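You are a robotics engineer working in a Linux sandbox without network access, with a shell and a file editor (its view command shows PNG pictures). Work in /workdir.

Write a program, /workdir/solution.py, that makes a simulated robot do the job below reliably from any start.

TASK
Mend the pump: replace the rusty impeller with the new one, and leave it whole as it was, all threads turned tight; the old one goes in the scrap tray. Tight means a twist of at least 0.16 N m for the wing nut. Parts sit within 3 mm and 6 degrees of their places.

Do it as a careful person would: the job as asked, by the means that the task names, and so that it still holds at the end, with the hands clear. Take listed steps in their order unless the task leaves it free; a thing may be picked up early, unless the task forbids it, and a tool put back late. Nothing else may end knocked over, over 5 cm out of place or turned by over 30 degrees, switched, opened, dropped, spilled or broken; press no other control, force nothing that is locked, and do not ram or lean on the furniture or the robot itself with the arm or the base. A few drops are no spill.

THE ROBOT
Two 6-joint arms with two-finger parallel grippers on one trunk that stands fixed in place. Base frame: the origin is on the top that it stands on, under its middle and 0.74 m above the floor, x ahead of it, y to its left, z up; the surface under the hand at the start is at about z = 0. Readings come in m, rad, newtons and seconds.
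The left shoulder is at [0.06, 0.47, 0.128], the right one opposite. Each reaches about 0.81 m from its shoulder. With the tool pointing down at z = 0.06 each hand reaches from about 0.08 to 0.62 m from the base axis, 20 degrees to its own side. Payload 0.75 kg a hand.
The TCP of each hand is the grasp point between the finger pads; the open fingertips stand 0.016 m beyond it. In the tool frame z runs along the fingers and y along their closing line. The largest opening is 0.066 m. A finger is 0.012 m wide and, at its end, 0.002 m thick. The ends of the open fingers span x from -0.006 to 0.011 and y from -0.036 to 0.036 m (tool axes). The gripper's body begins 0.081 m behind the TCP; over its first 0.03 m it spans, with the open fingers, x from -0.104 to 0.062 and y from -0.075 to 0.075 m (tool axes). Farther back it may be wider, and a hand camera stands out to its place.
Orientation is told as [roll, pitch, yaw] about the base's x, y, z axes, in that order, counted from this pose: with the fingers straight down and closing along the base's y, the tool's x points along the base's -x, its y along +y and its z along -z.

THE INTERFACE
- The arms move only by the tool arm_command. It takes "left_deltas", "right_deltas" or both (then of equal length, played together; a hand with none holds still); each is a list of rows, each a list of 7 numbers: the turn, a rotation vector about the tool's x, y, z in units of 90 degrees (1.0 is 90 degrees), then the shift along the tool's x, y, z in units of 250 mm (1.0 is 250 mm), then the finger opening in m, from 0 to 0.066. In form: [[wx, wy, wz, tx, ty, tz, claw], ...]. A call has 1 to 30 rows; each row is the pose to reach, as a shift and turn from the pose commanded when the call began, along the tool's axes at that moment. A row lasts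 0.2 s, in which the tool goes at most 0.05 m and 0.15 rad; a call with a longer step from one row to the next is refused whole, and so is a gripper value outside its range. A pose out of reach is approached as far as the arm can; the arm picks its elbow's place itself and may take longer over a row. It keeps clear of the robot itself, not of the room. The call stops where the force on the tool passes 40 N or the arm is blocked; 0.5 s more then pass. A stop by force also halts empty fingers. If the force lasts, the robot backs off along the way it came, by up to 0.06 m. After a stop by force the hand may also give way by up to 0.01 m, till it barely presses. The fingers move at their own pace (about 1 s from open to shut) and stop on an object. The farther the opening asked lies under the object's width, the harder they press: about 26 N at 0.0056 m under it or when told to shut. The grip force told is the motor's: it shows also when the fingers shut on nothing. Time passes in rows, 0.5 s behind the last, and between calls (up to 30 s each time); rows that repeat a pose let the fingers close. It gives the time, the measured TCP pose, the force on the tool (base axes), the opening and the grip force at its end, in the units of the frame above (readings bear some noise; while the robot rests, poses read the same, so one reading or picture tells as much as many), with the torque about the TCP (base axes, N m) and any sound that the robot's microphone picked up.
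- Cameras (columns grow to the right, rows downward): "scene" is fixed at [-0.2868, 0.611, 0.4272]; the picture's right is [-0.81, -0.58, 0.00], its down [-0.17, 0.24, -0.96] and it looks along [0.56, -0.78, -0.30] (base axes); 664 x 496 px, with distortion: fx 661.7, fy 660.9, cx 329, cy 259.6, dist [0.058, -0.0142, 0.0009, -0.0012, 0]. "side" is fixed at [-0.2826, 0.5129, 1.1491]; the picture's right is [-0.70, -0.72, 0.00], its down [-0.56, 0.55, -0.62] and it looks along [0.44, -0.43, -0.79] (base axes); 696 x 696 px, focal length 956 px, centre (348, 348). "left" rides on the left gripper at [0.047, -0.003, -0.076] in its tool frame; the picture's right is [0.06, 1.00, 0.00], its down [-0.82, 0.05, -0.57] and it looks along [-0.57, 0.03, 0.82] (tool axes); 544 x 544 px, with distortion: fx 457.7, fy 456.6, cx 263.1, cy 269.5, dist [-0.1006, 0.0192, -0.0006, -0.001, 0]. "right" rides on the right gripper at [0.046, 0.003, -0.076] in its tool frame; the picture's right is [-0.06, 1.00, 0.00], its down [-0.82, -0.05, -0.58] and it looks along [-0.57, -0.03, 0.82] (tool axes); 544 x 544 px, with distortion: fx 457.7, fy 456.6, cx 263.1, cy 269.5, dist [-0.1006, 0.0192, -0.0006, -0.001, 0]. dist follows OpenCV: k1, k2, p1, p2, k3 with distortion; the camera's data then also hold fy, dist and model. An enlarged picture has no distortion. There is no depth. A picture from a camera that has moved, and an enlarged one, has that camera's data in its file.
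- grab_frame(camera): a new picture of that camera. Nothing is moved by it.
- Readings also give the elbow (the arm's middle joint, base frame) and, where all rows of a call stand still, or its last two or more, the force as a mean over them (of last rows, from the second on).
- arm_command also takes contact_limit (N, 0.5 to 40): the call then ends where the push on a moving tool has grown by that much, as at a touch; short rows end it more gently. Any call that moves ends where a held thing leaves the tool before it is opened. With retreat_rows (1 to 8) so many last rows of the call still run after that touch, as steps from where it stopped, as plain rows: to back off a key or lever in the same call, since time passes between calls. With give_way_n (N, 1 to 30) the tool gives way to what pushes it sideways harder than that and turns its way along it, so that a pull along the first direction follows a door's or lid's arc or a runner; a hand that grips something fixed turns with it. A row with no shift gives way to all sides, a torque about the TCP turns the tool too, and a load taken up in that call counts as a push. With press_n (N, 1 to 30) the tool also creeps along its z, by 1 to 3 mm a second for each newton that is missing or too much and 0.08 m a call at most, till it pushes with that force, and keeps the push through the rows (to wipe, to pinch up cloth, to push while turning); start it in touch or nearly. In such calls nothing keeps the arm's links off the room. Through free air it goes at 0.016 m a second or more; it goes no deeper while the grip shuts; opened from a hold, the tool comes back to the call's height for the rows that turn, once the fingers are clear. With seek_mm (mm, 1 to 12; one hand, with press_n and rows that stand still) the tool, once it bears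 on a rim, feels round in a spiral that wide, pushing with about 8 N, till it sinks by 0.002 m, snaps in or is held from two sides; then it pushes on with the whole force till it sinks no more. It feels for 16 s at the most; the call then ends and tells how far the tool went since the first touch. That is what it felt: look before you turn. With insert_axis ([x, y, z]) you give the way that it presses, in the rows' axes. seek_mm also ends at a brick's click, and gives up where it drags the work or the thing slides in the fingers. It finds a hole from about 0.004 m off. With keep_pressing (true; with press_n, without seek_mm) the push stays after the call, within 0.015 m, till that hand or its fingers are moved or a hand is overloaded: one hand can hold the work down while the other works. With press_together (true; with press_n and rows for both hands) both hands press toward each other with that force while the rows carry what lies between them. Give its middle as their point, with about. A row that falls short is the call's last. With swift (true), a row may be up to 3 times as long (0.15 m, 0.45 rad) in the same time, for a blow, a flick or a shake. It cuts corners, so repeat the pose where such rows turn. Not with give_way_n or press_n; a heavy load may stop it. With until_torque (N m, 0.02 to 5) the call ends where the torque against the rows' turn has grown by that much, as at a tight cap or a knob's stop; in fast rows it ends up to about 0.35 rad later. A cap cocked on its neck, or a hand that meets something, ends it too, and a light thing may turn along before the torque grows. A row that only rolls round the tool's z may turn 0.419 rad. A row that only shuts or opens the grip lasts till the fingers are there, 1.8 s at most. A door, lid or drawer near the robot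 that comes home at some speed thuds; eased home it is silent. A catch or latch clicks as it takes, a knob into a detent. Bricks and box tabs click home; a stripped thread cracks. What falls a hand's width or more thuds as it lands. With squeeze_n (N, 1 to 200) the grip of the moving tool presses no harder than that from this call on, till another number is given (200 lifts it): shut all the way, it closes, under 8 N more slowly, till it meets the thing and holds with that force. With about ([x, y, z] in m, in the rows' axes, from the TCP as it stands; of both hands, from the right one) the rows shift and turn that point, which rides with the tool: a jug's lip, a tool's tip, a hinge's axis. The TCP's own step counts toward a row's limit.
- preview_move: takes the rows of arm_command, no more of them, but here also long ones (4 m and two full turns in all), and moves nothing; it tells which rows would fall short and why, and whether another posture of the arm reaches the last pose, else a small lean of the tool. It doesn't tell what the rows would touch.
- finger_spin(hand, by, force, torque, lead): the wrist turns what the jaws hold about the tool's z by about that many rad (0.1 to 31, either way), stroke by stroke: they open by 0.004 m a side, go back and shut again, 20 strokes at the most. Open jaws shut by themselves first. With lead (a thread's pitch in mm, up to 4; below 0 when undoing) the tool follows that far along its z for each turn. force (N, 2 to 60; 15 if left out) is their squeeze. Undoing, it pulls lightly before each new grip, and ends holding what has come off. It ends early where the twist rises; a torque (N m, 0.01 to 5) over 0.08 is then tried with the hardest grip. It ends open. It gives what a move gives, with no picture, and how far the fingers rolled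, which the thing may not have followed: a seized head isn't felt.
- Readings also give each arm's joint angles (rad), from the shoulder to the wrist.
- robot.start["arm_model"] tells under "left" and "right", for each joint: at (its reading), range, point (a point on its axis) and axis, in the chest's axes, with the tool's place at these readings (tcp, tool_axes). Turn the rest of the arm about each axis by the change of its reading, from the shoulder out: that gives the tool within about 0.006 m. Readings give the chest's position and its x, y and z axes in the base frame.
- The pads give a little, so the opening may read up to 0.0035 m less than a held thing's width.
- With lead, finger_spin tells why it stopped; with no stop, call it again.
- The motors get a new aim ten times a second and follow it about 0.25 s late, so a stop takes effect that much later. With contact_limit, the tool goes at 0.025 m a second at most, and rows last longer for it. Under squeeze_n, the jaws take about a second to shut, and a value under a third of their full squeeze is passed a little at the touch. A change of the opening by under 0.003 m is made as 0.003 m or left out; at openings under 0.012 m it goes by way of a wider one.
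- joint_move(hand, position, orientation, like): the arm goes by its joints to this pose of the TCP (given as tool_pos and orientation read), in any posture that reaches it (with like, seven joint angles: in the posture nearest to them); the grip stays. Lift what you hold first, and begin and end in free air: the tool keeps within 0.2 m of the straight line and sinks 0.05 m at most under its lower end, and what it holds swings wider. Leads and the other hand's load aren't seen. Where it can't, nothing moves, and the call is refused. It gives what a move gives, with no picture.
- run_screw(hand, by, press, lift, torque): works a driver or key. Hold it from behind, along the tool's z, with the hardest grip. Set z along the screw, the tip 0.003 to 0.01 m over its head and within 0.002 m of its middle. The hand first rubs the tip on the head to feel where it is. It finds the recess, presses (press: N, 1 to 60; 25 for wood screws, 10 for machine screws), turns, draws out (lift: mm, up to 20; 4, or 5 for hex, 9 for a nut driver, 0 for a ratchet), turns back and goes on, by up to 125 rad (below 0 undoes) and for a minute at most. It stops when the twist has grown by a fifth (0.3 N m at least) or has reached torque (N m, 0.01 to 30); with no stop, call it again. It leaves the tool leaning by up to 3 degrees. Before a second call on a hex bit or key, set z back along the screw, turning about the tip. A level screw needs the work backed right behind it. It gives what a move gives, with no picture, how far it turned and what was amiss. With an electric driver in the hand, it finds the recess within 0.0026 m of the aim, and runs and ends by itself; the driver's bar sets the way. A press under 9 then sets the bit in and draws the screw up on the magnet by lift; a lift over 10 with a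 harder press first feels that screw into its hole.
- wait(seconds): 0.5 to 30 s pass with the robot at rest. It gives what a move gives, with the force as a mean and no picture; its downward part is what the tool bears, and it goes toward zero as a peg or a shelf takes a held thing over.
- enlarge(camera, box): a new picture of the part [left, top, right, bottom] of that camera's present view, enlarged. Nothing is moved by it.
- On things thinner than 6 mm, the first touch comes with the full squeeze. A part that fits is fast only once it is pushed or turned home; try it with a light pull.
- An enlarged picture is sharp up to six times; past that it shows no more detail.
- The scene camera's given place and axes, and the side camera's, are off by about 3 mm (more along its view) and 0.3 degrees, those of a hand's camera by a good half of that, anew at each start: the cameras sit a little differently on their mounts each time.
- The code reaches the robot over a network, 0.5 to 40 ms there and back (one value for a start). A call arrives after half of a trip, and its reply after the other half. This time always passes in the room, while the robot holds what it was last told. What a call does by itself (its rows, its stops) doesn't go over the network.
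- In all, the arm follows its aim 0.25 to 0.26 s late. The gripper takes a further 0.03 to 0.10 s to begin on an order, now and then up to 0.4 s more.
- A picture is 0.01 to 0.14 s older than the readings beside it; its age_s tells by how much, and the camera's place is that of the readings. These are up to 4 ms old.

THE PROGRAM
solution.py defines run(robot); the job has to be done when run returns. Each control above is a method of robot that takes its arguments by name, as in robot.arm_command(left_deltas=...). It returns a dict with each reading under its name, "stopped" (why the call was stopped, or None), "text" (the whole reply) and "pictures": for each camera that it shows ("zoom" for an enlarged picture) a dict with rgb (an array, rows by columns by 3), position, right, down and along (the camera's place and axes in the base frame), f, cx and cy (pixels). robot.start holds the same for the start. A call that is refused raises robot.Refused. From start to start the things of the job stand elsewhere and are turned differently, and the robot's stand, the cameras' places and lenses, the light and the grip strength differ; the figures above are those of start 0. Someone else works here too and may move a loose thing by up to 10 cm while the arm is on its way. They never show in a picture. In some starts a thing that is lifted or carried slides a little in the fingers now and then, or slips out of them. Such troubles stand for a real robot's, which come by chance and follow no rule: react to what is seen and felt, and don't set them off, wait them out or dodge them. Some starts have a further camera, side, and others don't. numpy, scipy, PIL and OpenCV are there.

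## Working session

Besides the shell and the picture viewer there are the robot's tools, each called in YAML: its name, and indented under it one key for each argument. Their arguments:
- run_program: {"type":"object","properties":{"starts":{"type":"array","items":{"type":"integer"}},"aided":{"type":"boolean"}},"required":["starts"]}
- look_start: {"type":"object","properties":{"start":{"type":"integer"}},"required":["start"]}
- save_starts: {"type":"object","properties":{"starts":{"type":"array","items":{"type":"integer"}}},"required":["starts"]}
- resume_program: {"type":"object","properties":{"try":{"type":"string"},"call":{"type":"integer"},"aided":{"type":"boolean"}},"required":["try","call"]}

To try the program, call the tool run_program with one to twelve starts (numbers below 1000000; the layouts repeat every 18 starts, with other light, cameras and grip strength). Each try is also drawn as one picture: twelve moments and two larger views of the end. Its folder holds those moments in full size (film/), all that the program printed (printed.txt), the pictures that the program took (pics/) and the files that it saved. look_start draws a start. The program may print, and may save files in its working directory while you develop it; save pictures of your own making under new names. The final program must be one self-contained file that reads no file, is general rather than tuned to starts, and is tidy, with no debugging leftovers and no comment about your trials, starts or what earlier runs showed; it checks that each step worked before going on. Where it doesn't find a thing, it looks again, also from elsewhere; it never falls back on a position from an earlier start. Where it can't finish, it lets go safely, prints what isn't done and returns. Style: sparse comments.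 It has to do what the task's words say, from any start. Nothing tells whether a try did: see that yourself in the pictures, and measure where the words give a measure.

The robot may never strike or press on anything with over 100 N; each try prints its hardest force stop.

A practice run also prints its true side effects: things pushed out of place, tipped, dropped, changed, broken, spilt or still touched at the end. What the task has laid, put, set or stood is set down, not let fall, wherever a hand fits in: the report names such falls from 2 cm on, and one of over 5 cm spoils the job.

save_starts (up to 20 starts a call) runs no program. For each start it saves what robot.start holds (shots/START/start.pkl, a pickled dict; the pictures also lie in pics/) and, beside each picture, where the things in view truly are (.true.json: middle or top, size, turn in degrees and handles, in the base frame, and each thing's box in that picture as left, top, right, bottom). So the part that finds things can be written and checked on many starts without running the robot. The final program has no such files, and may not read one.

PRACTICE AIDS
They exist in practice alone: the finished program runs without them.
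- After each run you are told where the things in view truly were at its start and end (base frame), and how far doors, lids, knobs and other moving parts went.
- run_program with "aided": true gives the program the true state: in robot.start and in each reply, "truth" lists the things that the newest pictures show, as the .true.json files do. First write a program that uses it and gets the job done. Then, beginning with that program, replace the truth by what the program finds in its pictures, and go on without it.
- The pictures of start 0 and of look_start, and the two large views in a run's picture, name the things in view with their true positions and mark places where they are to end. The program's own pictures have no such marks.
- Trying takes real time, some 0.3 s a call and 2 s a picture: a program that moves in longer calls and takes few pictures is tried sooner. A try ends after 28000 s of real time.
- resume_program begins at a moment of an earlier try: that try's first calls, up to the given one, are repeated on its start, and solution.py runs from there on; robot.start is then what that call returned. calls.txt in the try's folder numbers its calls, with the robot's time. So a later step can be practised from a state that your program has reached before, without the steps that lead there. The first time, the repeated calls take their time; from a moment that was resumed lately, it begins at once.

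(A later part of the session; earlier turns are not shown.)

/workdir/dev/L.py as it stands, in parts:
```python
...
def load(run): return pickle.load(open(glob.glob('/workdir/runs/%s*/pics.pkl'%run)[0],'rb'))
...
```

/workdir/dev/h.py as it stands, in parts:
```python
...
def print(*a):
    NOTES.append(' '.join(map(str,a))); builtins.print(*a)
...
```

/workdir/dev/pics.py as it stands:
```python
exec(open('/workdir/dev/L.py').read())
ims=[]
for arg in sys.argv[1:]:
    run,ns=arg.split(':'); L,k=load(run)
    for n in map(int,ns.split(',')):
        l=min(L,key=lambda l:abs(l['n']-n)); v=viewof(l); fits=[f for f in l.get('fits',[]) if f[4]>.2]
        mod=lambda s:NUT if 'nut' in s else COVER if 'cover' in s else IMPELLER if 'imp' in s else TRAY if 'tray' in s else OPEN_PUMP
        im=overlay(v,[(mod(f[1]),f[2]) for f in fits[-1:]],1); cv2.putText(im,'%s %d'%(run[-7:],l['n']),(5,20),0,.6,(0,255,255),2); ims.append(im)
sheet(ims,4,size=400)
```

```bash
cd /workdir && cat src/h_job.py src/i_run.py
```

```text
# ---------------------------------------------------------------- the job

class Job(Handling):
    PITCH = 1.25 * MM
    TIGHT = 0.5  # N m as read, which includes the wrist's own friction
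    ON_VANES = 26.5 * MM

    def __init__(self, robot):
        super().__init__(robot)
        self.nuts = [Part(f"{side} wing nut", NUT, "grey", .018, .0157, .048) for side in ("left", "right")]
        self.cover = Part("cover", COVER, "grey", .029, .0291, .05)
        self.old = Part("rusty impeller", IMPELLER, "rust", .029, .0173, .034)
        self.new = Part("new impeller", IMPELLER, "brass", .029, .0175)
        self.parts = self.nuts + [self.cover, self.old, self.new, self.tray]

    def prepare(self):
        views = self.survey()
        for part, y, z in zip(self.parts, (STUD, -STUD, 0, 0), (.102, .102, .092, .08)):
            part.pose = part.seat = self.pump @ frame((0, y, z - MIDDLE))
            part.seated = True
        self.new.seat = self.old.seat
        for part in (self.tray, self.new):
            part.pose = next((upright(place) for place in self.hints(views, part)), None)
        for arm in self.arms:
            self.calibrate(arm)

    def fitter(self, part):
        """The arm whose shoulder is nearer to the part's seat."""
        return min(self.arms, key=lambda arm: self.stretch(arm, part.seat))

    def handy(self, part, arm):
        """This arm, unless the part's seat is a long stretch for it."""
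        fitter = self.fitter(part)
        return arm if self.stretch(arm, part.seat) < max(self.stretch(fitter, part.seat), 0.52) + 0.02 else fitter

    def look_at_seat(self, arm, part, rise):
        """The part's pose on its seat, where it may stand up to rise higher or lower than thought."""
        for yaw in (-0.3, -1.2):
            view = self.watch(arm, part.pose[:3, 3] + [0, 0, 0.01], part.pose[2, 3] + 0.055 + 0.6 * part.radius, yaw * arm.sign, part)
            if part.model is not IMPELLER:
                del view.blockers[1:]
            prior = upright((*part.seat[:2, 3], part.pose[2, 3]))
            fit = locate(view, part.model, prior, (.001, .001, rise), [.0007, .0007, rise, .03, .03, 1], np.pi)
            note("seat", part.name, fit, part.seat)
            if fit.score > 0.8 * part.model.plain:
                return fit.pose
        if part.pose[2, 3] > part.seat[2, 3] + 0.005:
            part.seated, part.fallen, part.dropped = False, True, True
        raise Trouble(f"the {part.name} does not show on its seat")

    # ------------------------------------------------------------ wing nuts

    def nut_pose(self, nut, yaw):
        return upright(nut.seat[:3, 3] + [0, 0, max(nut.turns, 0) * self.PITCH], yaw)

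    def take_hold(self, arm, nut):
        yaw = arm.middle + wrap(heading(self.look_at_seat(arm, nut, 0.002)) - arm.middle, np.pi)
        nut.pose = self.nut_pose(nut, yaw)
        self.close_on(arm, nut, yaw)

    def stroke(self, arm, nut, way, **options):
        """Turn the nut to the end of the wrist's half turn; way is 1 to undo, -1 to tighten. False if a twist ends it."""
        start = arm.yaw()
        free = arm.roll(start - arm.middle - way * np.pi / 2, **options)
        nut.turns += (arm.yaw() - start) / (2 * np.pi)
        nut.pose = self.nut_pose(nut, arm.yaw())
        return free

    def regrip(self, arm, nut, way):
        yaw = arm.yaw() - way * np.pi
        self.let_go(arm, 0)
        nut.pose = self.nut_pose(nut, yaw)
        arm.roll(way * np.pi)
        arm.settle(pointing_down(nut.pose[:3, 3] + [0, 0, nut.height], yaw), 0.8 * MM, 1 * MM, tries=3)
        self.shut(arm, nut)

    @staticmethod
    def is_caught(arm):
        """A light pull on the nut."""
        rise = arm.bear(11, rows=3)[2]
        note("pull", rise)
        if rise < 2.5 * MM:
            arm.bear()
        return rise < 2.5 * MM

    def undo(self, nut):
        arm = self.fitter(nut)
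        self.take_hold(arm, nut)
        while nut.turns < 12:
            self.stroke(arm, nut, 1)
            if nut.turns > 4.4 and not self.is_caught(arm):
                nut.seated, nut.thread = False, nut.turns
                note("turns", nut.turns)
                arm.move(lift(arm.pose, 0.015), step=0.006)
                self.check_grip(arm)
                return
            self.regrip(arm, nut, 1)
        raise Trouble(f"the {nut.name} does not come off")

    def start_nut(self, nut):
        arm = self.bring(nut)
        seat = nut.seat @ upright((0, 0, 0), arm.middle + np.pi / 2 - heading(nut.seat @ inv(nut.grip)))
        goal = self.offer(arm, nut, COVERED_PUMP, seat, 0.0122)
        arm.sink(goal)
        note("on stud", gap(arm.pose, goal))
        arm.bear(-5, over=goal)
        nut.seated, nut.turns = True, nut.thread
        self.stroke(arm, nut, -1)
        if not self.is_caught(arm):
            nut.seated = False
            raise Trouble(f"the {nut.name} does not catch")
        return arm

    def is_tight(self, arm):
        """Twist on, step by step. True once the nut stands a twist well over the one asked for."""
        for _ in range(9):
            arm.send([arm.command @ upright((0, 0, 0), 0.04)] * 3)
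            twist = arm.read("torque")[2]
            note("twist", twist, heading(arm.pose) / DEG)
            if twist > self.TIGHT:
                return True
        return False

    def screw_on(self, nut):
        if nut.seated:
            arm = self.fitter(nut)
            self.take_hold(arm, nut)
        else:
            arm = self.start_nut(nut)
            self.regrip(arm, nut, -1)
        for _ in range(30):
            if self.stroke(arm, nut, -1, step=0.4 if nut.turns > 2.5 else 0.2, until_torque=0.25):
                self.regrip(arm, nut, -1)
            elif self.is_tight(arm):
                break
        else:
            raise Trouble(f"the {nut.name} does not get tight")
        note("tight at", nut.turns)
        self.let_go(arm)
        if nut.turns > 1.8:
            self.undo(nut)
            raise Trouble(f"the {nut.name} jams before it is down")
        nut.turns, nut.pose = 0.0, upright(nut.seat[:3, 3], heading(nut.pose))

    # ------------------------------------------------------------ putting parts on

    def bring(self, part):
        """Get the part into a hand that works well at its seat."""
        holder = part.arm or self.pick_up(part, self.fitter(part))
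        arm = self.handy(part, holder)
        self.fetch(part, arm)
        return arm

    @staticmethod
    def like_seat(part, yaw):
        """Of the seat's like turns, the one that brings the hand nearest to this heading."""
        turn = yaw - heading(part.seat @ inv(part.grip))
        return part.seat @ upright((0, 0, 0), turn - wrap(turn, part.model.period))

    def line_up(self, arm, part, pump, seat, height):
        """Hold the part this high over its seat, by eye. Gives the hand's pose with the part seated."""
        self.travel(arm, lift(seat @ inv(part.grip), height))
        for _ in range(3):
            view, shows = self.check_grip(arm)
            held = inv(part.grip)
            note("held", held[:3, 3], lean(DOWN @ held[:3, :3]))
            if not shows or lean(DOWN @ held[:3, :3]) > 0.1 or np.linalg.norm(held[:2, 3]) > 0.0035 or held[2, 3] > part.height + 0.008:
                self.put_aside(arm)
                raise Trouble(f"the {part.name} sits badly in the fingers")
            fit = Fit(view, pump, self.pump, self.pump, [.001] * 3 + [.004] * 3)
            note("pump", "pump", fit, self.pump)
            goal = (fit.pose if fit.score > 0.25 else self.pump) @ inv(self.pump) @ seat @ held
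            miss = gap(lift(goal, height), arm.pose)
            arm.settle(lift(goal, height), 0.5 * MM, tries=8)
            if np.abs(miss * [1, 1, 0.5, .03, .03, .03]).max() < 1.5 * MM:
                break
        return goal

    def offer(self, arm, part, pump, seat, tip):
        """Start the part on its studs or shaft, which it meets tip above its seat; feel round if it rests on them."""
        goal = self.line_up(arm, part, pump, seat, tip + 0.0035)
        for x, y in ((0, 0), (0, 0), (1, 0), (-1, 0), (0, 1), (0, -1)):
            aim = nudge(goal, np.array([1.2 * x, 1.2 * y, tip / MM - 4, 0, 0, 0]) * MM)
            for _ in range(2):
                arm.settle(aim, 0.5 * MM, 1.5 * MM, tries=3)
                note("enter", part.name, gap(arm.pose, goal), arm.read("contact_force"))
                if arm.pose[2, 3] < goal[2, 3] + tip - 2 * MM and np.linalg.norm(gap(arm.pose, goal)[:2]) < 2.5 * MM:
                    return goal
        raise Trouble(f"the {part.name} does not go on")

    # ------------------------------------------------------------ cover

    def uncover(self, cover):
        arm = self.fitter(cover)
        self.close_on(arm, cover, self.best_yaw(arm, cover.seat[:3, 3] + [0, 0, cover.height], cover.opening))
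        cover.seated = False
        arm.move(lift(arm.pose, 0.035), step=0.005)
        self.check_grip(arm)

    def fit_cover(self):
        cover = self.cover
        arm = self.bring(cover)
        awkward = abs(arm.yaw(cover.seat @ inv(cover.grip)) - arm.middle) > 2
        seat = self.like_seat(cover, -0.3 * arm.sign) if awkward else cover.seat
        goal = self.offer(arm, cover, OPEN_PUMP, seat, 0.0183)
        arm.move(lift(goal, 0.002), step=0.004)
        height = arm.sink(goal) - goal[2, 3]
        note("cover", height, gap(arm.pose, goal))
        if height > 1.8 * MM:
            raise Trouble("the cover does not go down on the housing")
        self.let_go(arm)
        cover.pose, cover.seated = seat, True

    # ------------------------------------------------------------ impellers

    def impeller_height(self, arm, part):
        height = self.look_at_seat(arm, part, 0.008)[2, 3] - part.seat[2, 3]
        part.pose = lift(part.seat, height)
        return height

    def set_right(self, part):
        off = gap(part.pose, part.seat)
        if part is not self.cover and np.linalg.norm(off[:2]) < 2.5 * MM and off[2] < 15 * MM and lean(part.pose) < 5 * DEG:
            part.seated, part.dropped, part.turns = True, False, part.thread
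            raise Trouble(f"the {part.name} has slid onto its seat")
        super().set_right(part)

    @staticmethod
    def work_loose(arm, over, rise):
        """Rock the impeller from side to side under a light pull, which walks it up a tight shaft. True once it is off."""
        start, pull, shove = arm.pose[2, 3], 5.0, 8.0
        for side in (1, -1) * 14:
            gain = arm.exert(arm.level(over) @ frame(R=rot([0.065 * side, 0, 0])), shove * side * over[:3, 1] + [0, 0, pull])[2]
            pull = np.clip(pull + np.clip(0.5 - gain / MM, -1, 0.4), 2, 14)
            shove *= np.clip(24 / (np.linalg.norm(arm.read("contact_force")[:2]) + 1), 0.9, 1.03)
            if arm.pose[2, 3] - start > rise:
                break
        note("rocked", arm.pose[2, 3] - start, gap(arm.pose, over), pull, shove)
        for _ in range(8):
            if arm.pose[2, 3] > over[2, 3] + 0.024:
                return True
            if arm.bear(max(pull, 7) + 3, over=over)[2] < 1.5 * MM:
                break
        return False

    def extract(self, old):
        arm = self.handy(old, self.arm_for(self.tray.pose[:3, 3]))
        away = old.seat[:2, 3] - arm.points[0, :2]
        over = pointing_down(old.seat[:3, 3] + [0, 0, old.height], np.arctan2(away[1], away[0]) + arm.sign * np.pi / 2)
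        height = self.impeller_height(arm, old)
        self.travel(arm, lift(over, height + 0.03))
        arm.grip(0.026)
        arm.settle(lift(over, height + 0.03), 1 * MM, 3 * MM, tries=4)
        arm.move(lift(over, height + 0.002), step=0.008)
        for _ in range(20):
            height = arm.sink(over) - old.seat[2, 3] - self.ON_VANES
            note("impeller at", height)
            old.pose = lift(old.seat, height)
            self.shut(arm, old)
            if self.work_loose(arm, over, 5.5 * MM if height < 9 * MM else 9 * MM):
                old.seated = False
                old.grip[2, 3] += 2 * MM
                arm.move(lift(over, 0.035), step=0.006)
                self.check_grip(arm)
                return
            arm.bear(over=over)
            old.arm = arm.held = None
            arm.grip(0.026)
        raise Trouble("the rusty impeller does not come off")

    def scrap(self):
        old, tray = self.old, self.tray
        if old.seated:
            self.extract(old)
        for _ in range(5):
            if old.arm is None:
                self.find(old, self.find(tray))
                if self.in_tray(old.foot) and not old.dropped:
                    return
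            arm = self.arm_for(tray.pose[:3, 3])
            self.fetch(old, arm)
            if self.find(tray, arm) is arm:
                pose, view = self.hover(arm, self.floor(old, tray.pose[:3, 3]), 0.035)
                fit = locate(view, TRAY, tray.pose, (.004, .004, 0), self.STANDING, 0.05)
                note("tray", tray.name, fit, tray.pose)
                if fit.score > TRAY.plain:
                    self.set_down(arm, pose)
        raise Trouble("the rusty impeller is not in the scrap tray")

    @staticmethod
    def push_on(arm, goal):
        """Push the impeller down its shaft, harder while it does not give, then with a wiggle. Gives the height it ends at."""
        push, stalls, lowest, forces = 8.0, 0, arm.pose[2, 3] - goal[2, 3], []
        for side in (1, -1) * 30:
            entering = lowest > 13.5 * MM
            wiggle = np.array([0, 0, 0.03 * stalls] if entering else [0.015 * min(stalls, 4), 0, 0]) * side
            arm.exert(arm.level(goal) @ frame(R=rot(wiggle)), (0, 0, -push))
            forces.append(arm.read("contact_force")[2])
            off = gap(arm.pose, goal)
            if np.linalg.norm(off[:2]) > 3.5 * MM:
                return np.inf
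            if arm.stopped:
                push, stalls = push - 5, stalls + 1
            elif off[2] < lowest - 0.3 * MM:
                lowest, stalls = off[2], stalls * (not entering) // 2
            elif max(forces[-2:]) < (17 if entering else 28) and push < 36:
                push += 3
            else:
                stalls += 1
            if stalls > (0 if lowest < 1.2 * MM else 7):
                break
        note("pushed", off, push, forces[-1], stalls)
        return lowest

    def fit_impeller(self):
        new, arm = self.new, self.fitter(self.new)
        if not new.seated:
            arm = self.bring(new)
            goal = self.offer(arm, new, OPEN_PUMP, self.like_seat(new, -0.3 * arm.sign), 0.0186)
            if self.push_on(arm, goal) > 11 * MM:
                raise Trouble("the new impeller does not go down the shaft")
            new.seated = True
            self.let_go(arm)
        for _ in range(3):
            if self.impeller_height(arm, new) < 1.4 * MM:
                return
            self.close_on(arm, new, -0.3 * arm.sign)
            self.push_on(arm, new.seat @ inv(new.grip))
            self.let_go(arm)
        raise Trouble("the new impeller does not go home")

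    # ------------------------------------------------------------ the order of things

    def take_off(self, part, unseat):
        if part.seated:
            unseat(part)
        if part.arm or part.dropped:
            self.put_aside(part.arm or self.pick_up(part))

    def clear_hands(self):
        for arm in self.arms:
            if arm.held:
                self.put_aside(arm)
            self.park(arm)

    def lay_down(self):
        """Lower whatever is still held till it rests on something, and let go."""
        for arm in self.arms:
            if arm.held:
                arm.sink(arm.pose)
                self.let_go(arm)

    def steps(self):
        return [("find the pump", self.prepare),
                *[(f"find the {part.name}", self.find, part) for part in (self.new, self.tray)],
                *[(f"take off the {nut.name}", self.take_off, nut, self.undo) for nut in self.nuts],
                ("take off the cover", self.take_off, self.cover, self.uncover),
                ("put the rusty impeller in the scrap tray", self.scrap),
                ("fit the new impeller", self.fit_impeller),
                ("fit the cover", self.fit_cover),
                *[(f"screw on the {nut.name}", self.screw_on, nut) for nut in self.nuts],
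                *[(f"check that the {nut.name} is tight", self.screw_on, nut) for nut in self.nuts],
                ("check the scrap tray", self.scrap)]

    def attempt(self, name, step, *arguments, tries=12):
        for k in range(tries):
            try:
                if k:
                    self.recover()
                step(*arguments)
                return True
            except (Trouble, self.link.robot.Refused, np.linalg.LinAlgError) as trouble:
                print(f"While trying to {name}: {trouble}")
        return False


def run(robot):
    job = Job(robot)
    steps = job.steps()
    while steps and job.attempt(*steps[0]):
        steps.pop(0)
    if steps:
        job.attempt("let go", job.recover, tries=2)
    if not job.attempt("clear the hands", job.clear_hands, tries=3):
        job.attempt("let go", job.lay_down, tries=1)
        steps.append(("clear the hands",))
    print("Not done: " + "; ".join(step[0] for step in steps) if steps else "The pump is mended.")
```

```bash
cd /workdir && cat src/a_head.py src/e_arm.py && cat dev/rs.sh dev/g.sh mk.sh final.sh dev/h.py dev/full.py dev/noside.py
```

```text
"""Replace a pump's impeller.

Every part has a small mesh model whose edges are fitted to the pictures. The same fits calibrate
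the arms, whose readings are some millimetres and degrees off, and show how a part sits in the fingers.
"""
import contextlib
import itertools

import cv2
import numpy as np
from scipy.spatial.transform import Rotation

MM = 1e-3
DEG = np.pi / 180
DOWN = np.diag([-1.0, 1.0, -1.0])


class Trouble(Exception):
    """A step went wrong."""


class Unreachable(Trouble):
    """The hand can't get to a pose."""


# ---------------------------------------------------------------- poses

def rot(vector):
    return cv2.Rodrigues(np.asarray(vector, float))[0]


def rotvec(R):
    return Rotation.from_matrix(R[:3, :3]).as_rotvec()


def frame(p=(0, 0, 0), R=np.eye(3)):
    M = np.eye(4)
    M[:3, :3], M[:3, 3] = R, p
    return M


def upright(p, yaw=0.0):
    return frame(p, rot([0, 0, yaw]))


def pointing_down(p, yaw=0.0):
    return frame(p, rot([0, 0, yaw]) @ DOWN)


def inv(M):
    return frame(-M[:3, :3].T @ M[:3, 3], M[:3, :3].T)


def carry(M, points):
    return np.asarray(points) @ M[:3, :3].T + M[:3, 3]


def nudge(M, d):
    """M shifted by d[:3] and turned by d[3:] about its own origin, in the parent's axes."""
    return frame(M[:3, 3] + d[:3], rot(d[3:]) @ M[:3, :3])


def lift(M, height):
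    return nudge(M, np.array([0, 0, height, 0, 0, 0]))


def gap(A, B):
    """The nudge that takes B to A."""
    return np.r_[A[:3, 3] - B[:3, 3], rotvec(A[:3, :3] @ B[:3, :3].T)]


def heading(M):
    """Turn about the vertical, of an upright part or of a hand that points down."""
    return np.arctan2(-M[0, 1], M[1, 1])


def lean(M):
    return np.arccos(np.clip(M[2, 2], -1, 1))


def wrap(angle, period=2 * np.pi):
    return (angle + period / 2) % period - period / 2


def unit(v):
    return v / np.maximum(np.linalg.norm(v, axis=-1, keepdims=True), 1e-12)


def swing(a, b):
    """The shortest turn that takes the unit vector a to b."""
    axis = np.cross(a, b)
    return rot(unit(axis) * np.arctan2(np.linalg.norm(axis), np.dot(a, b)))
# ---------------------------------------------------------------- arms

class Link:
    """The robot, and its newest readings."""

    def __init__(self, robot):
        self.robot, self.start, self.now = robot, robot.start, robot.start

    def do(self, control, **arguments):
        self.now = getattr(self.robot, control)(**arguments)
        return self.now

    def picture(self, camera):
        return self.robot.grab_frame(camera=camera)["pictures"][camera]


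class Arm:
    """One arm, moved in true poses: joint errors are learnt from pictures, sag and friction are fed forward."""

    JOINTS = [0, 1, 3, 4, 5, 6]
    FRICTION = np.array([5.0, 11.0, 7.5, 2.3, 2.5, 6.0]) * 1e-3
    STIFFNESS = np.array([43, 230, 200, 10, 37, 26])
    STILL = np.array([0.9, 1.5, 2.0, 2.0, 2.0, 4.0]) * 1e-3
    # Spreads of the errors: joint zeros, joint flex under the weight, the arm's base, the camera's mount.
    SPREAD = np.array([.012, .015, .015, .035, .035, .05] + [1e-6, .02, .03, .05, .05, 1e-6]
                      + [.008, .008, .002, .002, .002, .02] + [.0004] * 3 + [.003] * 3)

    def __init__(self, link, side):
        self.link, self.side, self.sign = link, side, 1 if side == "left" else -1
        self.middle = -self.sign * np.pi / 4
        model = link.start["arm_model"][side]
        chest = [0, 0, link.start["chest position"][2]]
        self.zero = np.array(model["at"])[self.JOINTS]
        self.range = np.array(model["range"])[self.JOINTS]
        self.points = np.array(model["point"])[self.JOINTS] + chest
        self.axes = unit(np.array(model["axis"])[self.JOINTS])
        self.home = frame(np.add(model["tcp"], chest), Rotation.from_matrix(np.transpose(model["tool_axes"])).as_matrix())
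        self.mount = inv(self.reading) @ View(link.start["pictures"][side]).pose
        self.errors, self.anchor, self.sightings, self.lens_places = np.zeros(24), np.zeros(3), [], []
        self.command, self.opening, self.held, self.stopped = self.reading, self.read("width"), None, None

    def read(self, name):
        return self.link.now[f"{self.side}_{name}"]

    @property
    def reading(self):
        return frame(self.read("tool_pos"), Rotation.from_euler("xyz", self.read("orientation")).as_matrix() @ DOWN)

    @property
    def joints(self):
        return self.solve(self.reading, np.array(self.read("joint angles"))[self.JOINTS], self.nominal)

    @property
    def pose(self):
        return self.actual(self.joints)[0]

    def yaw(self, M=None):
        """Heading of the hand, counted within the range of this wrist."""
        return self.middle + wrap(heading(self.pose if M is None else M) - self.middle)

    def nominal(self, q):
        """Tool pose and Jacobian of the arm as drawn."""
        M, axes, points = np.eye(4), [], []
        for axis, point, angle in zip(self.axes, self.points, q - self.zero):
            axes.append(M[:3, :3] @ axis)
            points.append(carry(M, point))
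            R = rot(axis * angle)
            M = M @ frame(point - R @ point, R)
        M = M @ self.home
        return M, np.vstack([np.cross(axes, M[:3, 3] - points).T, np.transpose(axes)])

    def actual(self, q):
        M, J = self.nominal(q + self.errors[:6] + self.errors[6:12] * self.nominal(q)[1][2])
        return nudge(frame(self.anchor), self.errors[12:18]) @ frame(-self.anchor) @ M, J

    def solve(self, M, q, model=None):
        for _ in range(40):
            pose, J = (model or self.actual)(q)
            miss = gap(M, pose)
            if np.abs(miss).max() < 1e-5:
                break
            step = np.linalg.solve(J.T @ J + 1e-6 * np.eye(6), J.T @ miss)
            q = q + step * min(1, 0.4 / np.abs(step).max())
        return q

    def posture(self, M):
        """Joint angles for a pose that points roughly down, or None if it is out of easy reach."""
        q = self.zero.copy()
        q[5] += self.axes[5, 2] * wrap(heading(M) - heading(self.home))
        q = self.solve(M, q)
        room = np.minimum(q - self.range[:, 0], self.range[:, 1] - q)
        return q if np.abs(gap(M, self.actual(q)[0])).max() < 1e-4 and room.min() > 0.08 and min(room[2], q[4]) > 0.3 else None

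    def sag(self, q):
        return np.array([0, -6.6 - 57.5 * self.nominal(q)[1][2, 1], 13, 0, -1, 0]) * 1e-3

    def send(self, poses, **options):
        """Command these nominal poses, one a row."""
        path = [self.command]
        for M in poses:
            start, step = path[-1], gap(M, path[-1])
            roll = np.linalg.norm((inv(start) @ M)[:3, 2:] - [[0, 0], [0, 0], [1, 0]]) < 1e-9
            n = int(max(np.linalg.norm(step[:3]) / 0.048, np.linalg.norm(step[3:]) / (0.41 if roll else 0.145))) + 1
            path += [nudge(start, step * k / n) for k in range(1, n)] + [M]
        for i in range(1, len(path), 30):
            steps = [inv(self.command) @ M for M in path[i:i + 30]]
            rows = [[*(rotvec(D) / (np.pi / 2)).tolist(), *(D[:3, 3] / 0.25).tolist(), float(self.opening)] for D in steps]
            self.link.do("arm_command", **{self.side + "_deltas": rows}, **options)
            self.command = path[i:i + 30][-1]
            self.stopped = self.link.now["stopped"]
            if self.stopped:
                self.jump(self.pose)
            if self.held and self.opening == 0 and self.read("width") < 1.2 * MM:
                self.lose()
            if self.stopped:
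                return False
        return True

    def lose(self):
        part, self.held = self.held, None
        part.arm = None
        if not part.seated:
            part.pose, part.fallen, part.dropped, part.awry = self.pose @ part.grip, True, True, False
        raise Trouble(f"the {part.name} slipped out of the fingers")

    def jump(self, M):
        """A move by the joints, through free air. It also tells the program again what the arm is aiming at."""
        q = self.solve(M, self.joints)
        self.command = self.nominal(q - self.sag(q))[0]
        self.link.do("joint_move", hand=self.side, position=self.command[:3, 3].tolist(),
                     orientation=Rotation.from_matrix(self.command[:3, :3] @ DOWN).as_euler("xyz").tolist(),
                     like=np.insert(q, 2, 0).tolist())

    def move(self, *targets, step=0.03, **options):
        """Straight lines through these poses."""
        q, start, rows = self.joints, self.pose, []
        for M in targets:
            span = gap(M, start)
            n = int(max(np.linalg.norm(span[:3]) / step, np.linalg.norm(span[3:]) / 0.12)) + 1
            for k in range(1, n + 1):
                goal = self.solve(nudge(start, span * k / n), q)
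                way = np.sign(goal - q) * (np.abs(goal - q) > self.STILL / n)
                q = goal
                rows.append(self.nominal(q + way * self.FRICTION - self.sag(q))[0])
            start = M
        return self.send(rows, **options)

    def settle(self, M, within=0.6 * MM, height=1.5 * MM, tries=12):
        """Creep up on a pose against the joints' friction."""
        goal = self.solve(M, self.joints)
        extra, last = np.zeros(6), np.zeros(6)
        for _ in range(tries):
            miss = gap(M, self.pose)
            if np.linalg.norm(miss[:2]) < within and abs(miss[2]) < height and np.abs(miss[3:]).max() < 0.015:
                return True
            q = self.joints
            way = np.sign(goal - q) * (np.abs(goal - q) > self.STILL)
            extra = np.where(way == last, np.clip(extra + 0.7 * (goal - q), -0.012, 0.012), 0) * np.abs(way)
            last = way
            self.send([self.nominal(np.where(way != 0, goal + way * self.FRICTION + extra, q) - self.sag(q))[0]])
        return False

    def level(self, M):
        """The pose M, at the hand's present height."""
        return lift(M, self.pose[2, 3] - M[2, 3])

    def exert(self, M, force, twist=0.0, rows=2):
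        """For a moment, stand at M with this force and this twist about the vertical; gives how the hand moved."""
        before, q = self.pose, self.solve(M, self.joints)
        give = self.nominal(q)[1].T @ [*force, 0, 0, twist] / self.STIFFNESS
        self.send([self.nominal(q - self.sag(q) + give)[0]] * rows)
        return gap(self.pose, before)

    def bear(self, force=0.0, twist=0.0, over=None, rows=2):
        """Pull up, push down or twist, where the hand stands or in line with the pose over."""
        return self.exert(self.pose if over is None else self.level(over), (0, 0, force), twist, rows)

    def sink(self, over):
        """Go down in line with this pose till the hand rests on something; gives its height."""
        push, limit = 5.0, 17.5
        for _ in range(30):
            if self.bear(-push, over=over)[2] < -0.5 * MM:
                limit = min(limit, push + 5)
            elif push < limit:
                push += 2.5
            else:
                break
        return self.pose[2, 3]

    def roll(self, angle, step=0.4, **options):
        n = int(abs(angle) / step) + 1
        return self.send([self.command @ upright((0, 0, 0), angle * k / n) for k in range(1, n + 1)], **options)

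    def grip(self, opening, **options):
        self.opening = opening
        self.send([self.command], **options)
        return self.read("width")

    def look(self):
        view = View(self.link.picture(self.side), self.pose @ nudge(np.eye(4), self.errors[18:]) @ self.mount)
        view.joints = self.joints
        view.blockers = [(finger_model(self.read("width")), self.pose)]
        if self.held:
            view.blockers.append((self.held.model, self.pose @ self.held.grip))
        return view

    def find_fingers(self, view):
        """Correct the camera's place on the hand by where the fingers show, in this picture and the earlier ones."""
        fingers, pose = view.blockers.pop(0)
        fit = max((Fit(view, fingers, pose @ frame(z * Z), pose, [0.004] * 3 + [1e-4] * 3, (12, 9, 6, 4, 3, 2, 1.5, 1.5))
                   for z in (-0.004, 0, 0.004)), key=lambda f: f.score)
        note("fingers", fit.score, (inv(pose) @ fit.pose)[:3, 3])
        if fit.score > 0.35:
            self.lens_places.append((inv(fit.pose @ nudge(np.eye(4), self.errors[18:])) @ view.pose)[:3, 3])
            self.mount[:3, 3] = np.median(self.lens_places, 0)

    def learn(self, view, fit, truth):
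        """Take in one more sighting of the pump, whose pose is truth, and estimate the arm's errors anew."""
        self.find_fingers(view)
        noise = 6 * np.linalg.inv(fit.information + np.eye(6)) + np.diag([0.25 * MM] * 3 + [0.1 * DEG] * 3) ** 2
        self.sightings.append((view.joints, inv(view.pose) @ fit.pose, np.linalg.inv(noise)))
        self.anchor = truth[:3, 3]
        for k in range(4):
            H, b = np.diag(self.SPREAD ** -2.0), -self.errors * self.SPREAD ** -2.0
            for q, seen, weight in self.sightings:
                tool, J = self.actual(q)
                pump = tool @ nudge(np.eye(4), self.errors[18:]) @ self.mount @ seen
                lever = np.eye(6)
                lever[:3, 3:] = np.cross(np.eye(3), pump[:3, 3] - tool[:3, 3]).T
                A = np.hstack([lever @ J, lever @ J * J[2], np.eye(6), lever @ np.kron(np.eye(2), tool[:3, :3])])
                miss = gap(truth, pump)
                weight = weight / (1 + (miss @ weight @ miss / 30 if len(self.sightings) > 3 and k else 0))
                H, b = H + A.T @ weight @ A, b + A.T @ weight @ miss
            self.errors = self.errors + np.linalg.solve(H, b)
#!/bin/bash
cd /workdir; python3 dev/state.py $1 $2 | tail -1; echo "STEP=$3" >> dev/st.py; ./mk.sh dev/h.py dev/st.py dev/e12.py
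#!/bin/bash
# g.sh RUN a b : short story of a recovery
grep -E "${4:-DROP|anyhow.*score|plan|drag|last look|stand up|While|STOP|shut|detour|set down|grip|seat}" /workdir/runs/$1/notes.txt | awk -v a=$2 -v b=$3 '{n=$1; gsub(/[\[\]]/,"",n); if (n+0>0) c=n+0; if (c>=a && c<=b) print}' | sed -E 's/  */ /g; s/(left|right) wing nut ?//g; s/While trying to nut: (the)?/! /; s/\[ /[/g; s/(score [0-9.]+ share [0-9.]+) \[[^]]*\]/\1/; s/score //; s/share //; s/\. / /g; s/\.\]/]/g' | cut -c1-110
#!/bin/bash
cd /workdir; cat src/[a-h]_*.py "$@" > solution.py; python3 -m py_compile solution.py
#!/bin/bash
cd /workdir; python3 - <<'P'
import glob,re
parts=[''.join(l for l in open(f) if not re.match(r'\s*note\(',l)).strip('\n') for f in sorted(glob.glob('src/[a-i]_*.py'))]
open('solution.py','w').write('\n\n\n'.join(parts)+'\n')
P
python3 -c "import solution"; wc -l solution.py; grep -n 'note' solution.py


import pickle,time,base64,zlib,builtins
np.set_printoptions(linewidth=200,suppress=True,precision=2)
NOTES=[]; LOUD=False; LOG=[]; PICS=[]; STATES={}; DEV=dict(calls=0,truth={},job=None)
def print(*a):
    NOTES.append(' '.join(map(str,a))); builtins.print(*a)
def mm(d): return (np.array(d)*[1e3,1e3,1e3,57.3,57.3,57.3][:len(d)]).round(1)
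def _things(r):
    t=r.get('truth'); return (t['things'] if isinstance(t,dict) else t) or []
def truepose(name,near=None):
    j=DEV['job']; key={'cover':'pump cover'}.get(name,'wing nut' if 'nut' in name else name); c=[x for x in DEV['truth'] if x['name']==key and 'centre' in x]
    if not c: return None
    off=DEV.get('off',np.zeros(3))
    x=min(c,key=lambda x:np.linalg.norm(np.array(x['centre'])+off-near[:3,3]))
    return upright(np.array(x['centre'])+off-[0,0,{'wing nut':.0111,'pump cover':.017}.get(key,.014)],(x['yaw']+(0 if 'tray' in key else 90))*DEG),x['tilt']
def note(*a):
    out=[]
    for i,x in enumerate(a):
        if isinstance(x,Fit):
            out.append('score %.2f share %.2f %s'%(x.score,x.share,mm(gap(x.pose,a[i+1]))))
            t=truepose(a[1],x.pose) if DEV['truth'] else None
            if PICS: PICS[-1].setdefault('fits',[]).append((a[0],a[1],x.pose,a[i+1],x.score))
            if t and (t[1]>4 or a[0]=='anyhow'):
                h=np.array([0,0,.0111 if 'nut' in a[1] else .017 if 'cover' in a[1] else .014]); out.append('| mid %s lean %.0f tilt %s z %.0f'%(mm(carry(x.pose,h)-t[0][:3,3]-h),lean(x.pose)/DEG,t[1],1e3*(t[0][2,3]+h[2])))
            elif t: d=mm(gap(x.pose,t[0])); d[5]=wrap(d[5],60 if 'imp' in a[1] else 180); out.append('| true %s tilt %s'%(d,t[1]))
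            break
        out.append(str(mm(x)) if isinstance(x,np.ndarray) else '%.4f'%x if isinstance(x,float) else str(x))
    NOTES.append(' '.join(['[%d]'%DEV['calls']]+out)); LOUD and builtins.print(NOTES[-1])
_do=Link.do
def do(self,control,**k):
    r=_do(self,control,**k); DEV['calls']+=1
    j=DEV['job']; e={x:y for x,y in r.items() if x not in('pictures','truth')}; e['n']=DEV['calls']; e['k']=k; e['control']=control
    if j: e['pose']={a.side:a.pose for a in j.arms if a.side+'_deltas' in k}
    LOG.append(e)
    DEV['stops']=DEV.get('stops',0)+bool(r['stopped'])
    if r['stopped']: (note if 'torque grew' in r['stopped'] or DEV['stops']>9 else print)('[%d] STOP'%DEV['calls'],r['stopped'][:70])
    for l in r['text'].split('\n'):
        if 'heard' in l.lower(): note(l)
    return r
Link.do=do
def picture(self,camera):
    r=self.robot.grab_frame(camera=camera); DEV['calls']+=1; DEV['truth']=_things(r); p=r['pictures'][camera]
    q=dict(p); q['rgb']=None; q['jpg']=cv2.imencode('.png',p['rgb'])[1]
    PICS.append(dict(n=DEV['calls'],h=camera,pic=q,truth=DEV['truth'])); return p
Link.picture=picture
_look=Arm.look
def look(self):
    v=_look(self); PICS[-1].update(cam=v.pose,tool=self.pose,w=self.read('width'),held=self.held and (self.held.name,self.held.grip)); return v
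Arm.look=look
def show(a,tag=''):
    r=a.link.now; P=a.pose
    print('[%d]'%DEV['calls'],tag,(P[:3,3]*1e3).round(1),'yaw %.1f'%(heading(P)*57.3),'F',a.read('contact_force'),'T',a.read('torque'),'w',a.read('width'),a.read('grip_force'))
MODELS=dict(NUT=NUT,COVER=COVER,IMPELLER=IMPELLER,TRAY=TRAY)
import io
class _P(pickle.Pickler):
    def persistent_id(s,o):
        if isinstance(o,Link): return 'link'
        if isinstance(o,Model): return [k for k,v in globals().items() if v is o and k.isupper()][0]
        if isinstance(o,type) and o.__name__ in('Arm','Part'): return o.__name__
def checkpoint(job,name):
    b=io.BytesIO(); _P(b).dump(({k:v for k,v in job.__dict__.items() if k!='sides'},DEV.get('off'))); STATES[name]=(DEV['calls'],b.getvalue()); note('==== %s, t=%.0f'%(name,job.link.now['time_s']))
def restore(robot,blob,calls):
    job=Job.__new__(Job); link=Link(robot); DEV['calls']=calls; link.do('wait',seconds=0.5)
    class U(pickle.Unpickler):
        def persistent_load(s,i): return link if i=='link' else globals()[i]
    d,DEV['off']=U(io.BytesIO(zlib.decompress(base64.b64decode(blob)))).load(); job.__dict__.update(d); DEV['job']=job
    job.sides=itertools.cycle((-0.3,-1.3,0.5))
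    for p in job.parts:
        for k,v in Part(p.name,p.model,p.colour,p.height).__dict__.items(): p.__dict__.setdefault(k,v)
    return job
def offset(job,robot):
    c=[x for x in _things(robot.start) if x['name']=='pump cover']
    if c: DEV['off']=(job.pump[:3,3]-c[0]['centre'])*[1,1,0]; note('offset',mm(DEV['off']),heading(job.pump)*57.3)
def dump(): open('notes.txt','w').write('\n'.join(NOTES)+'\n'); pickle.dump((PICS,dict(log=LOG,states=STATES,off=DEV.get('off'),pump=DEV['job'].pump)),open('pics.pkl','wb'))
def guarded(f):
    def run(robot):
        try: f(robot)
        except Exception:
            import traceback; print(traceback.format_exc())
        dump()
    return run
_recover=Job.recover
def recover(self):
    checkpoint(self,'t%d'%DEV['calls'])
    if any(p.fallen for p in self.parts):
        for p in self.parts:
            if p.fallen: note('fell',p.name,'at',mm(p.pose[:3,3]),'pump',mm(self.pump[:3,3]))
    _recover(self)
Job.recover=recover
def go(job,first=0):
    for i,s in enumerate(job.steps()):
        if i<first: continue
        if not job.attempt(*s,tries=8): print('FAILED',s[0]); return
        if i==0: offset(job,job.link.robot)
        checkpoint(job,'s%d'%i)
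    job.clear_hands(); print('done',DEV['calls'],job.link.now['time_s'])
@guarded
def run(robot):
    job=DEV['job']=Job(robot); go(job)
_linit=Link.__init__
def linit(self,robot):
    _linit(self,robot); self.start=dict(self.start); self.start['pictures']={k:v for k,v in self.start['pictures'].items() if k!='side'}
Link.__init__=linit
```

```bash
cd /workdir && ls runs | tail -12 && grep -n "t391" runs/052_start38/printed.txt; awk '/t391/{f=1} f{print}' runs/052_start38/printed.txt | cut -c1-200 | head -70
```

```text
051_start43
051_start44
051_start48
051_start53
052_start38
052_start44
052_start53
052_start56
052_start59
052_start60
052_start66
052_start71
```

```bash
cd /workdir && cat runs/052_start38/printed.txt | cut -c1-160 | head -30; awk '{n=$1; gsub(/[\[\]]/,"",n); if (n+0>0) c=n+0; if (c>=340 && c<=440) print}' runs/052_start38/notes.txt | cut -c1-170 | head -70; ls runs/052_start38
```

```text
While trying to put the rusty impeller in the scrap tray: the rusty impeller is no longer where it was
While trying to put the rusty impeller in the scrap tray: the left hand has no clear way
While trying to put the rusty impeller in the scrap tray: the left hand has no clear way
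While trying to put the rusty impeller in the scrap tray: the left hand has no clear way
While trying to put the rusty impeller in the scrap tray: the left hand has no clear way
While trying to put the rusty impeller in the scrap tray: the left hand has no clear way
While trying to put the rusty impeller in the scrap tray: the left arm fell short
While trying to put the rusty impeller in the scrap tray: the left arm fell short
FAILED put the rusty impeller in the scrap tray
[342] rocked 0.0057 [-0.7  1.8 11.2 -2.2  0.9  0.3] 8.0652 10.0947
[349] impeller at 0.0125
[350] shut rusty impeller 0.0173
[361] rocked 0.0191 [ 5.7 13.2 28.6  1.1 -0.7  0.3] 5.6422 9.8294
[363] grip rusty impeller score 0.29 share 0.77 [-0.5  0.2 -0.   0.1 -0.3  1.6] | true [-0.2 -0.   0.4  0.2 -0.6  0.4] tilt 1
[365] grip rusty impeller score 0.30 share 0.77 [-0.   0.  -0.1 -0.1  0.1  0.1] | true [ 0.3 -0.3 -0.7  0.1 -0.1  0.5] tilt 1
[367] set down rusty impeller [ 0.1  1.2  0.   0.  -0.1  0.1]
[374] inspect rusty impeller score 0.37 share 1.00 [  0.3   1.2   0.1   0.    0.  -33.8] | true [ 0.  -0.2  0.1  0.   0.   0.1] tilt 0
[374] room 0.0022
[379] last look rusty impeller score 0.02 share 0.96 [-0.4  3.1  0.   0.  -0.  -1.2] | true [48.7 25.9  0.2  0.  -0.  -3. ] tilt 0
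While trying to put the rusty impeller in the scrap tray: the rusty impeller is no longer where it was
[379] ==== t379, t=495
[384] inspect scrap tray score 0.47 share 1.00 [-0.1 -0.2 -0.4  0.   0.  75.4] | true [-0.7 -0.6  0.2 -0.1 -0.   0.3] tilt 0
[386] inspect rusty impeller score 0.03 share 1.00 [-10.8  -9.5  -0.1  -0.   -0.    7.7] | true [ 38.2  13.4   0.1   0.   -0.  -20.3] tilt 0
[386] inspect rusty impeller score 0.30 share 0.85 [ 0.1  2.4 -0.3  0.  -0.  28.2] | true [ 0.2 -0.6 -0.3  0.   0.   0.2] tilt 0
[388] inspect rusty impeller score 0.35 share 0.95 [ 0.4  0.5  0.3  0.   0.  28. ] | true [ 0.6 -0.2  0.   0.   0.   0. ] tilt 0
[390] inspect rusty impeller score 0.36 share 0.95 [ 0.2 -0.   0.   0.   0.  28.2] | true [ 0.8 -0.2  0.   0.   0.   0.2] tilt 0
[390] room -0.0107
[391] detour -0.0094 [170.   0. 200.]
[391] detour -0.0094 [170. 100. 200.]
[391] detour -0.0094 [170. 200. 200.]
[391] detour -0.0094 [170. 300. 200.]
While trying to put the rusty impeller in the scrap tray: the left hand has no clear way
[391] ==== t391, t=514
[396] inspect scrap tray score 0.47 share 1.00 [ 0.2  0.4  0.1  0.   0.  75.4] | true [-0.5 -0.2  0.3 -0.1 -0.   0.4] tilt 0
[398] inspect rusty impeller score 0.35 share 0.95 [ -0.1  -0.    0.    0.    0.  -31.6] | true [ 0.6 -0.2  0.1  0.   0.   0.4] tilt 0
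[400] inspect rusty impeller score 0.35 share 0.95 [  0.1  -0.1   0.1   0.    0.  -31.8] | true [ 0.7 -0.3  0.2  0.   0.   0.2] tilt 0
[400] room -0.0107
[401] detour -0.0095 [170.   0. 200.]
[401] detour -0.0095 [170. 100. 200.]
[401] detour -0.0095 [170. 200. 200.]
[401] detour -0.0095 [170. 300. 200.]
While trying to put the rusty impeller in the scrap tray: the left hand has no clear way
[401] ==== t401, t=533
[406] inspect scrap tray score 0.47 share 1.00 [-0.1 -0.3  0.3  0.   0.  75.4] | true [-0.6 -0.5  0.6 -0.1 -0.   0.4] tilt 0
[408] inspect rusty impeller score 0.35 share 0.95 [ -0.1  -0.2  -0.    0.    0.  -31.9] | true [ 0.7 -0.5  0.2  0.   0.   0.1] tilt 0
[410] inspect rusty impeller score 0.36 share 0.95 [  0.1   0.2  -0.1   0.    0.  -31.8] | true [ 0.7 -0.3  0.   0.   0.   0.2] tilt 0
[410] room -0.0107
[411] detour -0.0095 [170.   0. 200.]
[411] detour -0.0095 [170. 100. 200.]
[411] detour -0.0095 [170. 200. 200.]
[411] detour -0.0095 [170. 300. 200.]
While trying to put the rusty impeller in the scrap tray: the left hand has no clear way
[411] ==== t411, t=551
[416] inspect scrap tray score 0.47 share 1.00 [-0.1  0.  -0.3  0.   0.1 75.4] | true [-0.7 -0.4  0.3 -0.1 -0.   0.4] tilt 0
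[418] inspect rusty impeller score 0.35 share 0.95 [  0.2  -0.1   0.1   0.    0.  -31.7] | true [ 0.9 -0.4  0.1  0.   0.   0.3] tilt 0
[420] inspect rusty impeller score 0.35 share 0.95 [ -0.1   0.1   0.1  -0.    0.  -31.9] | true [ 0.8 -0.3  0.2 -0.   0.   0.1] tilt 0
[420] room -0.0107
[421] detour -0.0098 [170.   0. 200.]
[421] detour -0.0098 [170. 100. 200.]
[421] detour -0.0098 [170. 200. 200.]
[421] detour -0.0098 [170. 300. 200.]
While trying to put the rusty impeller in the scrap tray: the left hand has no clear way
[421] ==== t421, t=570
[426] inspect scrap tray score 0.47 share 1.00 [ 0.3  0.   0.1  0.   0.  75.4] | true [-0.3 -0.4  0.4 -0.1 -0.   0.4] tilt 0
[428] inspect rusty impeller score 0.34 share 0.95 [ -0.1  -0.   -0.2   0.    0.  -31.8] | true [ 0.7 -0.3 -0.   0.   0.   0.2] tilt 0
[430] inspect rusty impeller score 0.35 share 0.95 [  0.1  -0.3   0.1   0.    0.  -31.8] | true [ 0.8 -0.6  0.1  0.   0.   0.2] tilt 0
[430] room -0.0108
[431] detour -0.0096 [170.   0. 200.]
[431] detour -0.0096 [170. 100. 200.]
[431] detour -0.0096 [170. 200. 200.]
[431] detour -0.0096 [170. 300. 200.]
While trying to put the rusty impeller in the scrap tray: the left hand has no clear way
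[431] ==== t431, t=589
[436] inspect scrap tray score 0.47 share 1.00 [-0.3 -0.  -0.1  0.   0.  75.4] | true [-0.6 -0.4  0.2 -0.1 -0.   0.4] tilt 0
[438] inspect rusty impeller score 0.35 share 0.95 [  0.1   0.5  -0.    0.    0.  -31.9] | true [ 0.9 -0.1  0.1  0.   0.   0.1] tilt 0
[440] inspect rusty impeller score 0.36 share 0.95 [  0.   -0.2   0.1   0.    0.  -31.7] | true [ 0.9 -0.2  0.2  0.   0.   0.3] tilt 0
[440] room -0.0106
calls.txt
film
film.png
notes.txt
pics
pics.pkl
printed.txt
solution.py
```

```bash
cd /workdir && python3 dev/pics.py 052_start38:374,390 && python3 - <<'P'
import pickle,numpy as np
P,d=pickle.load(open('runs/052_start38/pics.pkl','rb'))
print(d['pump'][:3,3])
for t in P[-1]['truth']: print(t['name'],t.get('centre'))
P
cat dev/L.py dev/ed.py
```

```text
[ 0.25490277 -0.04893532  0.1       ]
new impeller [0.282, -0.158, 0.014]
pump cover [0.196, -0.274, 0.017]
wing nut [0.311, 0.101, 0.011]
wing nut [0.142, -0.166, 0.011]
rusty impeller [0.083, -0.021, 0.014]
scrap None
scrap tray [0.171, 0.138, 0.014]
pump leaflet [0.477, -0.063, 0.133]
import pickle,glob,time,json,sys,os
for _f in sorted(glob.glob('/workdir/src/[a-h]_*.py'))+['/workdir/dev/geo.py']: exec(open(_f).read())
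np.set_printoptions(linewidth=200,suppress=True,precision=3)
def mm(d): return (np.array(d)*[1e3,1e3,1e3,57.3,57.3,57.3][:len(d)]).round(2)
def tool(r,h): return frame(r[h+'_tool_pos'],Rotation.from_euler('xyz',r[h+'_orientation']).as_matrix()@DOWN)
def overlay(view,items,s=2,box=None,gamma=1.0):
    im=cv2.resize(view.rgb[:,:,::-1],None,fx=s,fy=s,interpolation=cv2.INTER_CUBIC); im=(255*(im/255.)**gamma).astype('u1')
    for k,(m,p) in enumerate(items):
        b=view.blockers; view.blockers=[x for x in b if x[0] is not m]
        idx,w=view.outline(m,p); view.blockers=b
        for (u,v),ww in zip(view.project(carry(p,m.points[idx])),w):
            cv2.circle(im,(int(((u+.5)*s-.5)*16),int(((v+.5)*s-.5)*16)),14,[(0,0,255),(255,0,255),(0,255,0),(255,255,0)][k%4] if ww==1 else (255,80,0),-1,cv2.LINE_AA,4)
    return im if box is None else im[box[1]*s:box[3]*s,box[0]*s:box[2]*s]
def around(view,P,half):
    u,v=view.project(np.array(P)); h=half*view.scale(np.array(P)); return [int(max(u-h,0)),int(max(v-h,0)),int(max(u+h,2*h)),int(max(v+h,2*h))]
def sheet(ims,cols,f='v/a.png',size=None):
    if size: ims=[cv2.resize(i,(size,int(size*i.shape[0]/i.shape[1])),interpolation=cv2.INTER_AREA) for i in ims]
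    H=max(i.shape[0] for i in ims); W=max(i.shape[1] for i in ims)
    ims=[cv2.copyMakeBorder(i,0,H-i.shape[0],0,W-i.shape[1],0) for i in ims]
    while len(ims)%cols: ims.append(ims[0]*0)
    cv2.imwrite('/workdir/'+f,np.vstack([np.hstack(ims[i:i+cols]) for i in range(0,len(ims),cols)]))
def things(t): return t['things'] if isinstance(t,dict) else t
def load(run): return pickle.load(open(glob.glob('/workdir/runs/%s*/pics.pkl'%run)[0],'rb'))
def pic(l):
    p=dict(l['pic'])
    if p['rgb'] is None: p['rgb']=cv2.imdecode(p['jpg'],1)
    return p
def viewof(l):
    if 'cam' not in l: return View(pic(l))
    v=View(pic(l),l['cam']); v.blockers=[(finger_model(l['w']),l['tool'])]; return v
def rectify(v,M,half,res=0.0001,grid=0.005,gamma=0.7):
    us=np.arange(-half,half,res); uu,vv=np.meshgrid(us,-us); uv=v.project(carry(M,np.stack([uu,vv,0*uu],-1))).astype('f4')
    im=cv2.remap(v.rgb[:,:,::-1].copy(),uv[...,0],uv[...,1],cv2.INTER_CUBIC); im=(255*(im/255.)**gamma).astype('u1')
    n=int(half/grid)
    for a in range(-n,n+1):
        for b in range(-n,n+1): cv2.drawMarker(im,(int(round((a*grid+half)/res)),int(round((half-b*grid)/res))),(0,0,255) if a and b else (255,0,0),cv2.MARKER_CROSS,5)
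    return im
def note(*a): pass
import io
def jobof(k,name):
    class FL: pass
    class U(pickle.Unpickler):
        def persistent_load(s,i): return FL() if i=='link' else globals()[i]
        def find_class(s,m,n): return globals()[n] if n in('Arm','Part') else super().find_class(m,n)
    job=Job.__new__(Job); job.__dict__.update(U(io.BytesIO(k['states'][name][1])).load()[0])
    for p in job.parts:
        for a,v in Part(p.name,p.model,p.colour,p.height).__dict__.items(): p.__dict__.setdefault(a,v)
    return job
KEYS={'wing nut':(NUT,'grey',.0111),'pump cover':(COVER,'grey',.017),'new impeller':(IMPELLER,'brass',.014),'rusty impeller':(IMPELLER,'rust',.014),'scrap tray':(TRAY,'red',.014)}
def truths(l,k):
    return [(x['name'],upright(np.array(x['centre'])+k['off']-[0,0,KEYS[x['name']][2]],(x['yaw']+(0 if 'tray' in x['name'] else 90))*DEG)) for x in l['truth'] if x['name'] in KEYS and 'centre' in x]
def jobat(k,name,n):
    job=jobof(k,name); e=[e for e in k['log'] if e['n']<=n][-1]
    for o in [job]+job.arms: o.link.now=e
    return job
def edit(p,*pairs):
    p='/workdir/'+p; s=open(p).read()
    for a,b in pairs:
        assert s.count(a)==1,(p,a,s.count(a))
        s=s.replace(a,b)
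    open(p,'w').write(s)
def between(p,a,b,new):
    p='/workdir/'+p; s=open(p).read(); assert s.count(a)==1,(a,s.count(a)); i=s.index(a); j=len(s) if b is None else s.index(b,i)
    open(p,'w').write(s[:i]+new+s[j:])
```

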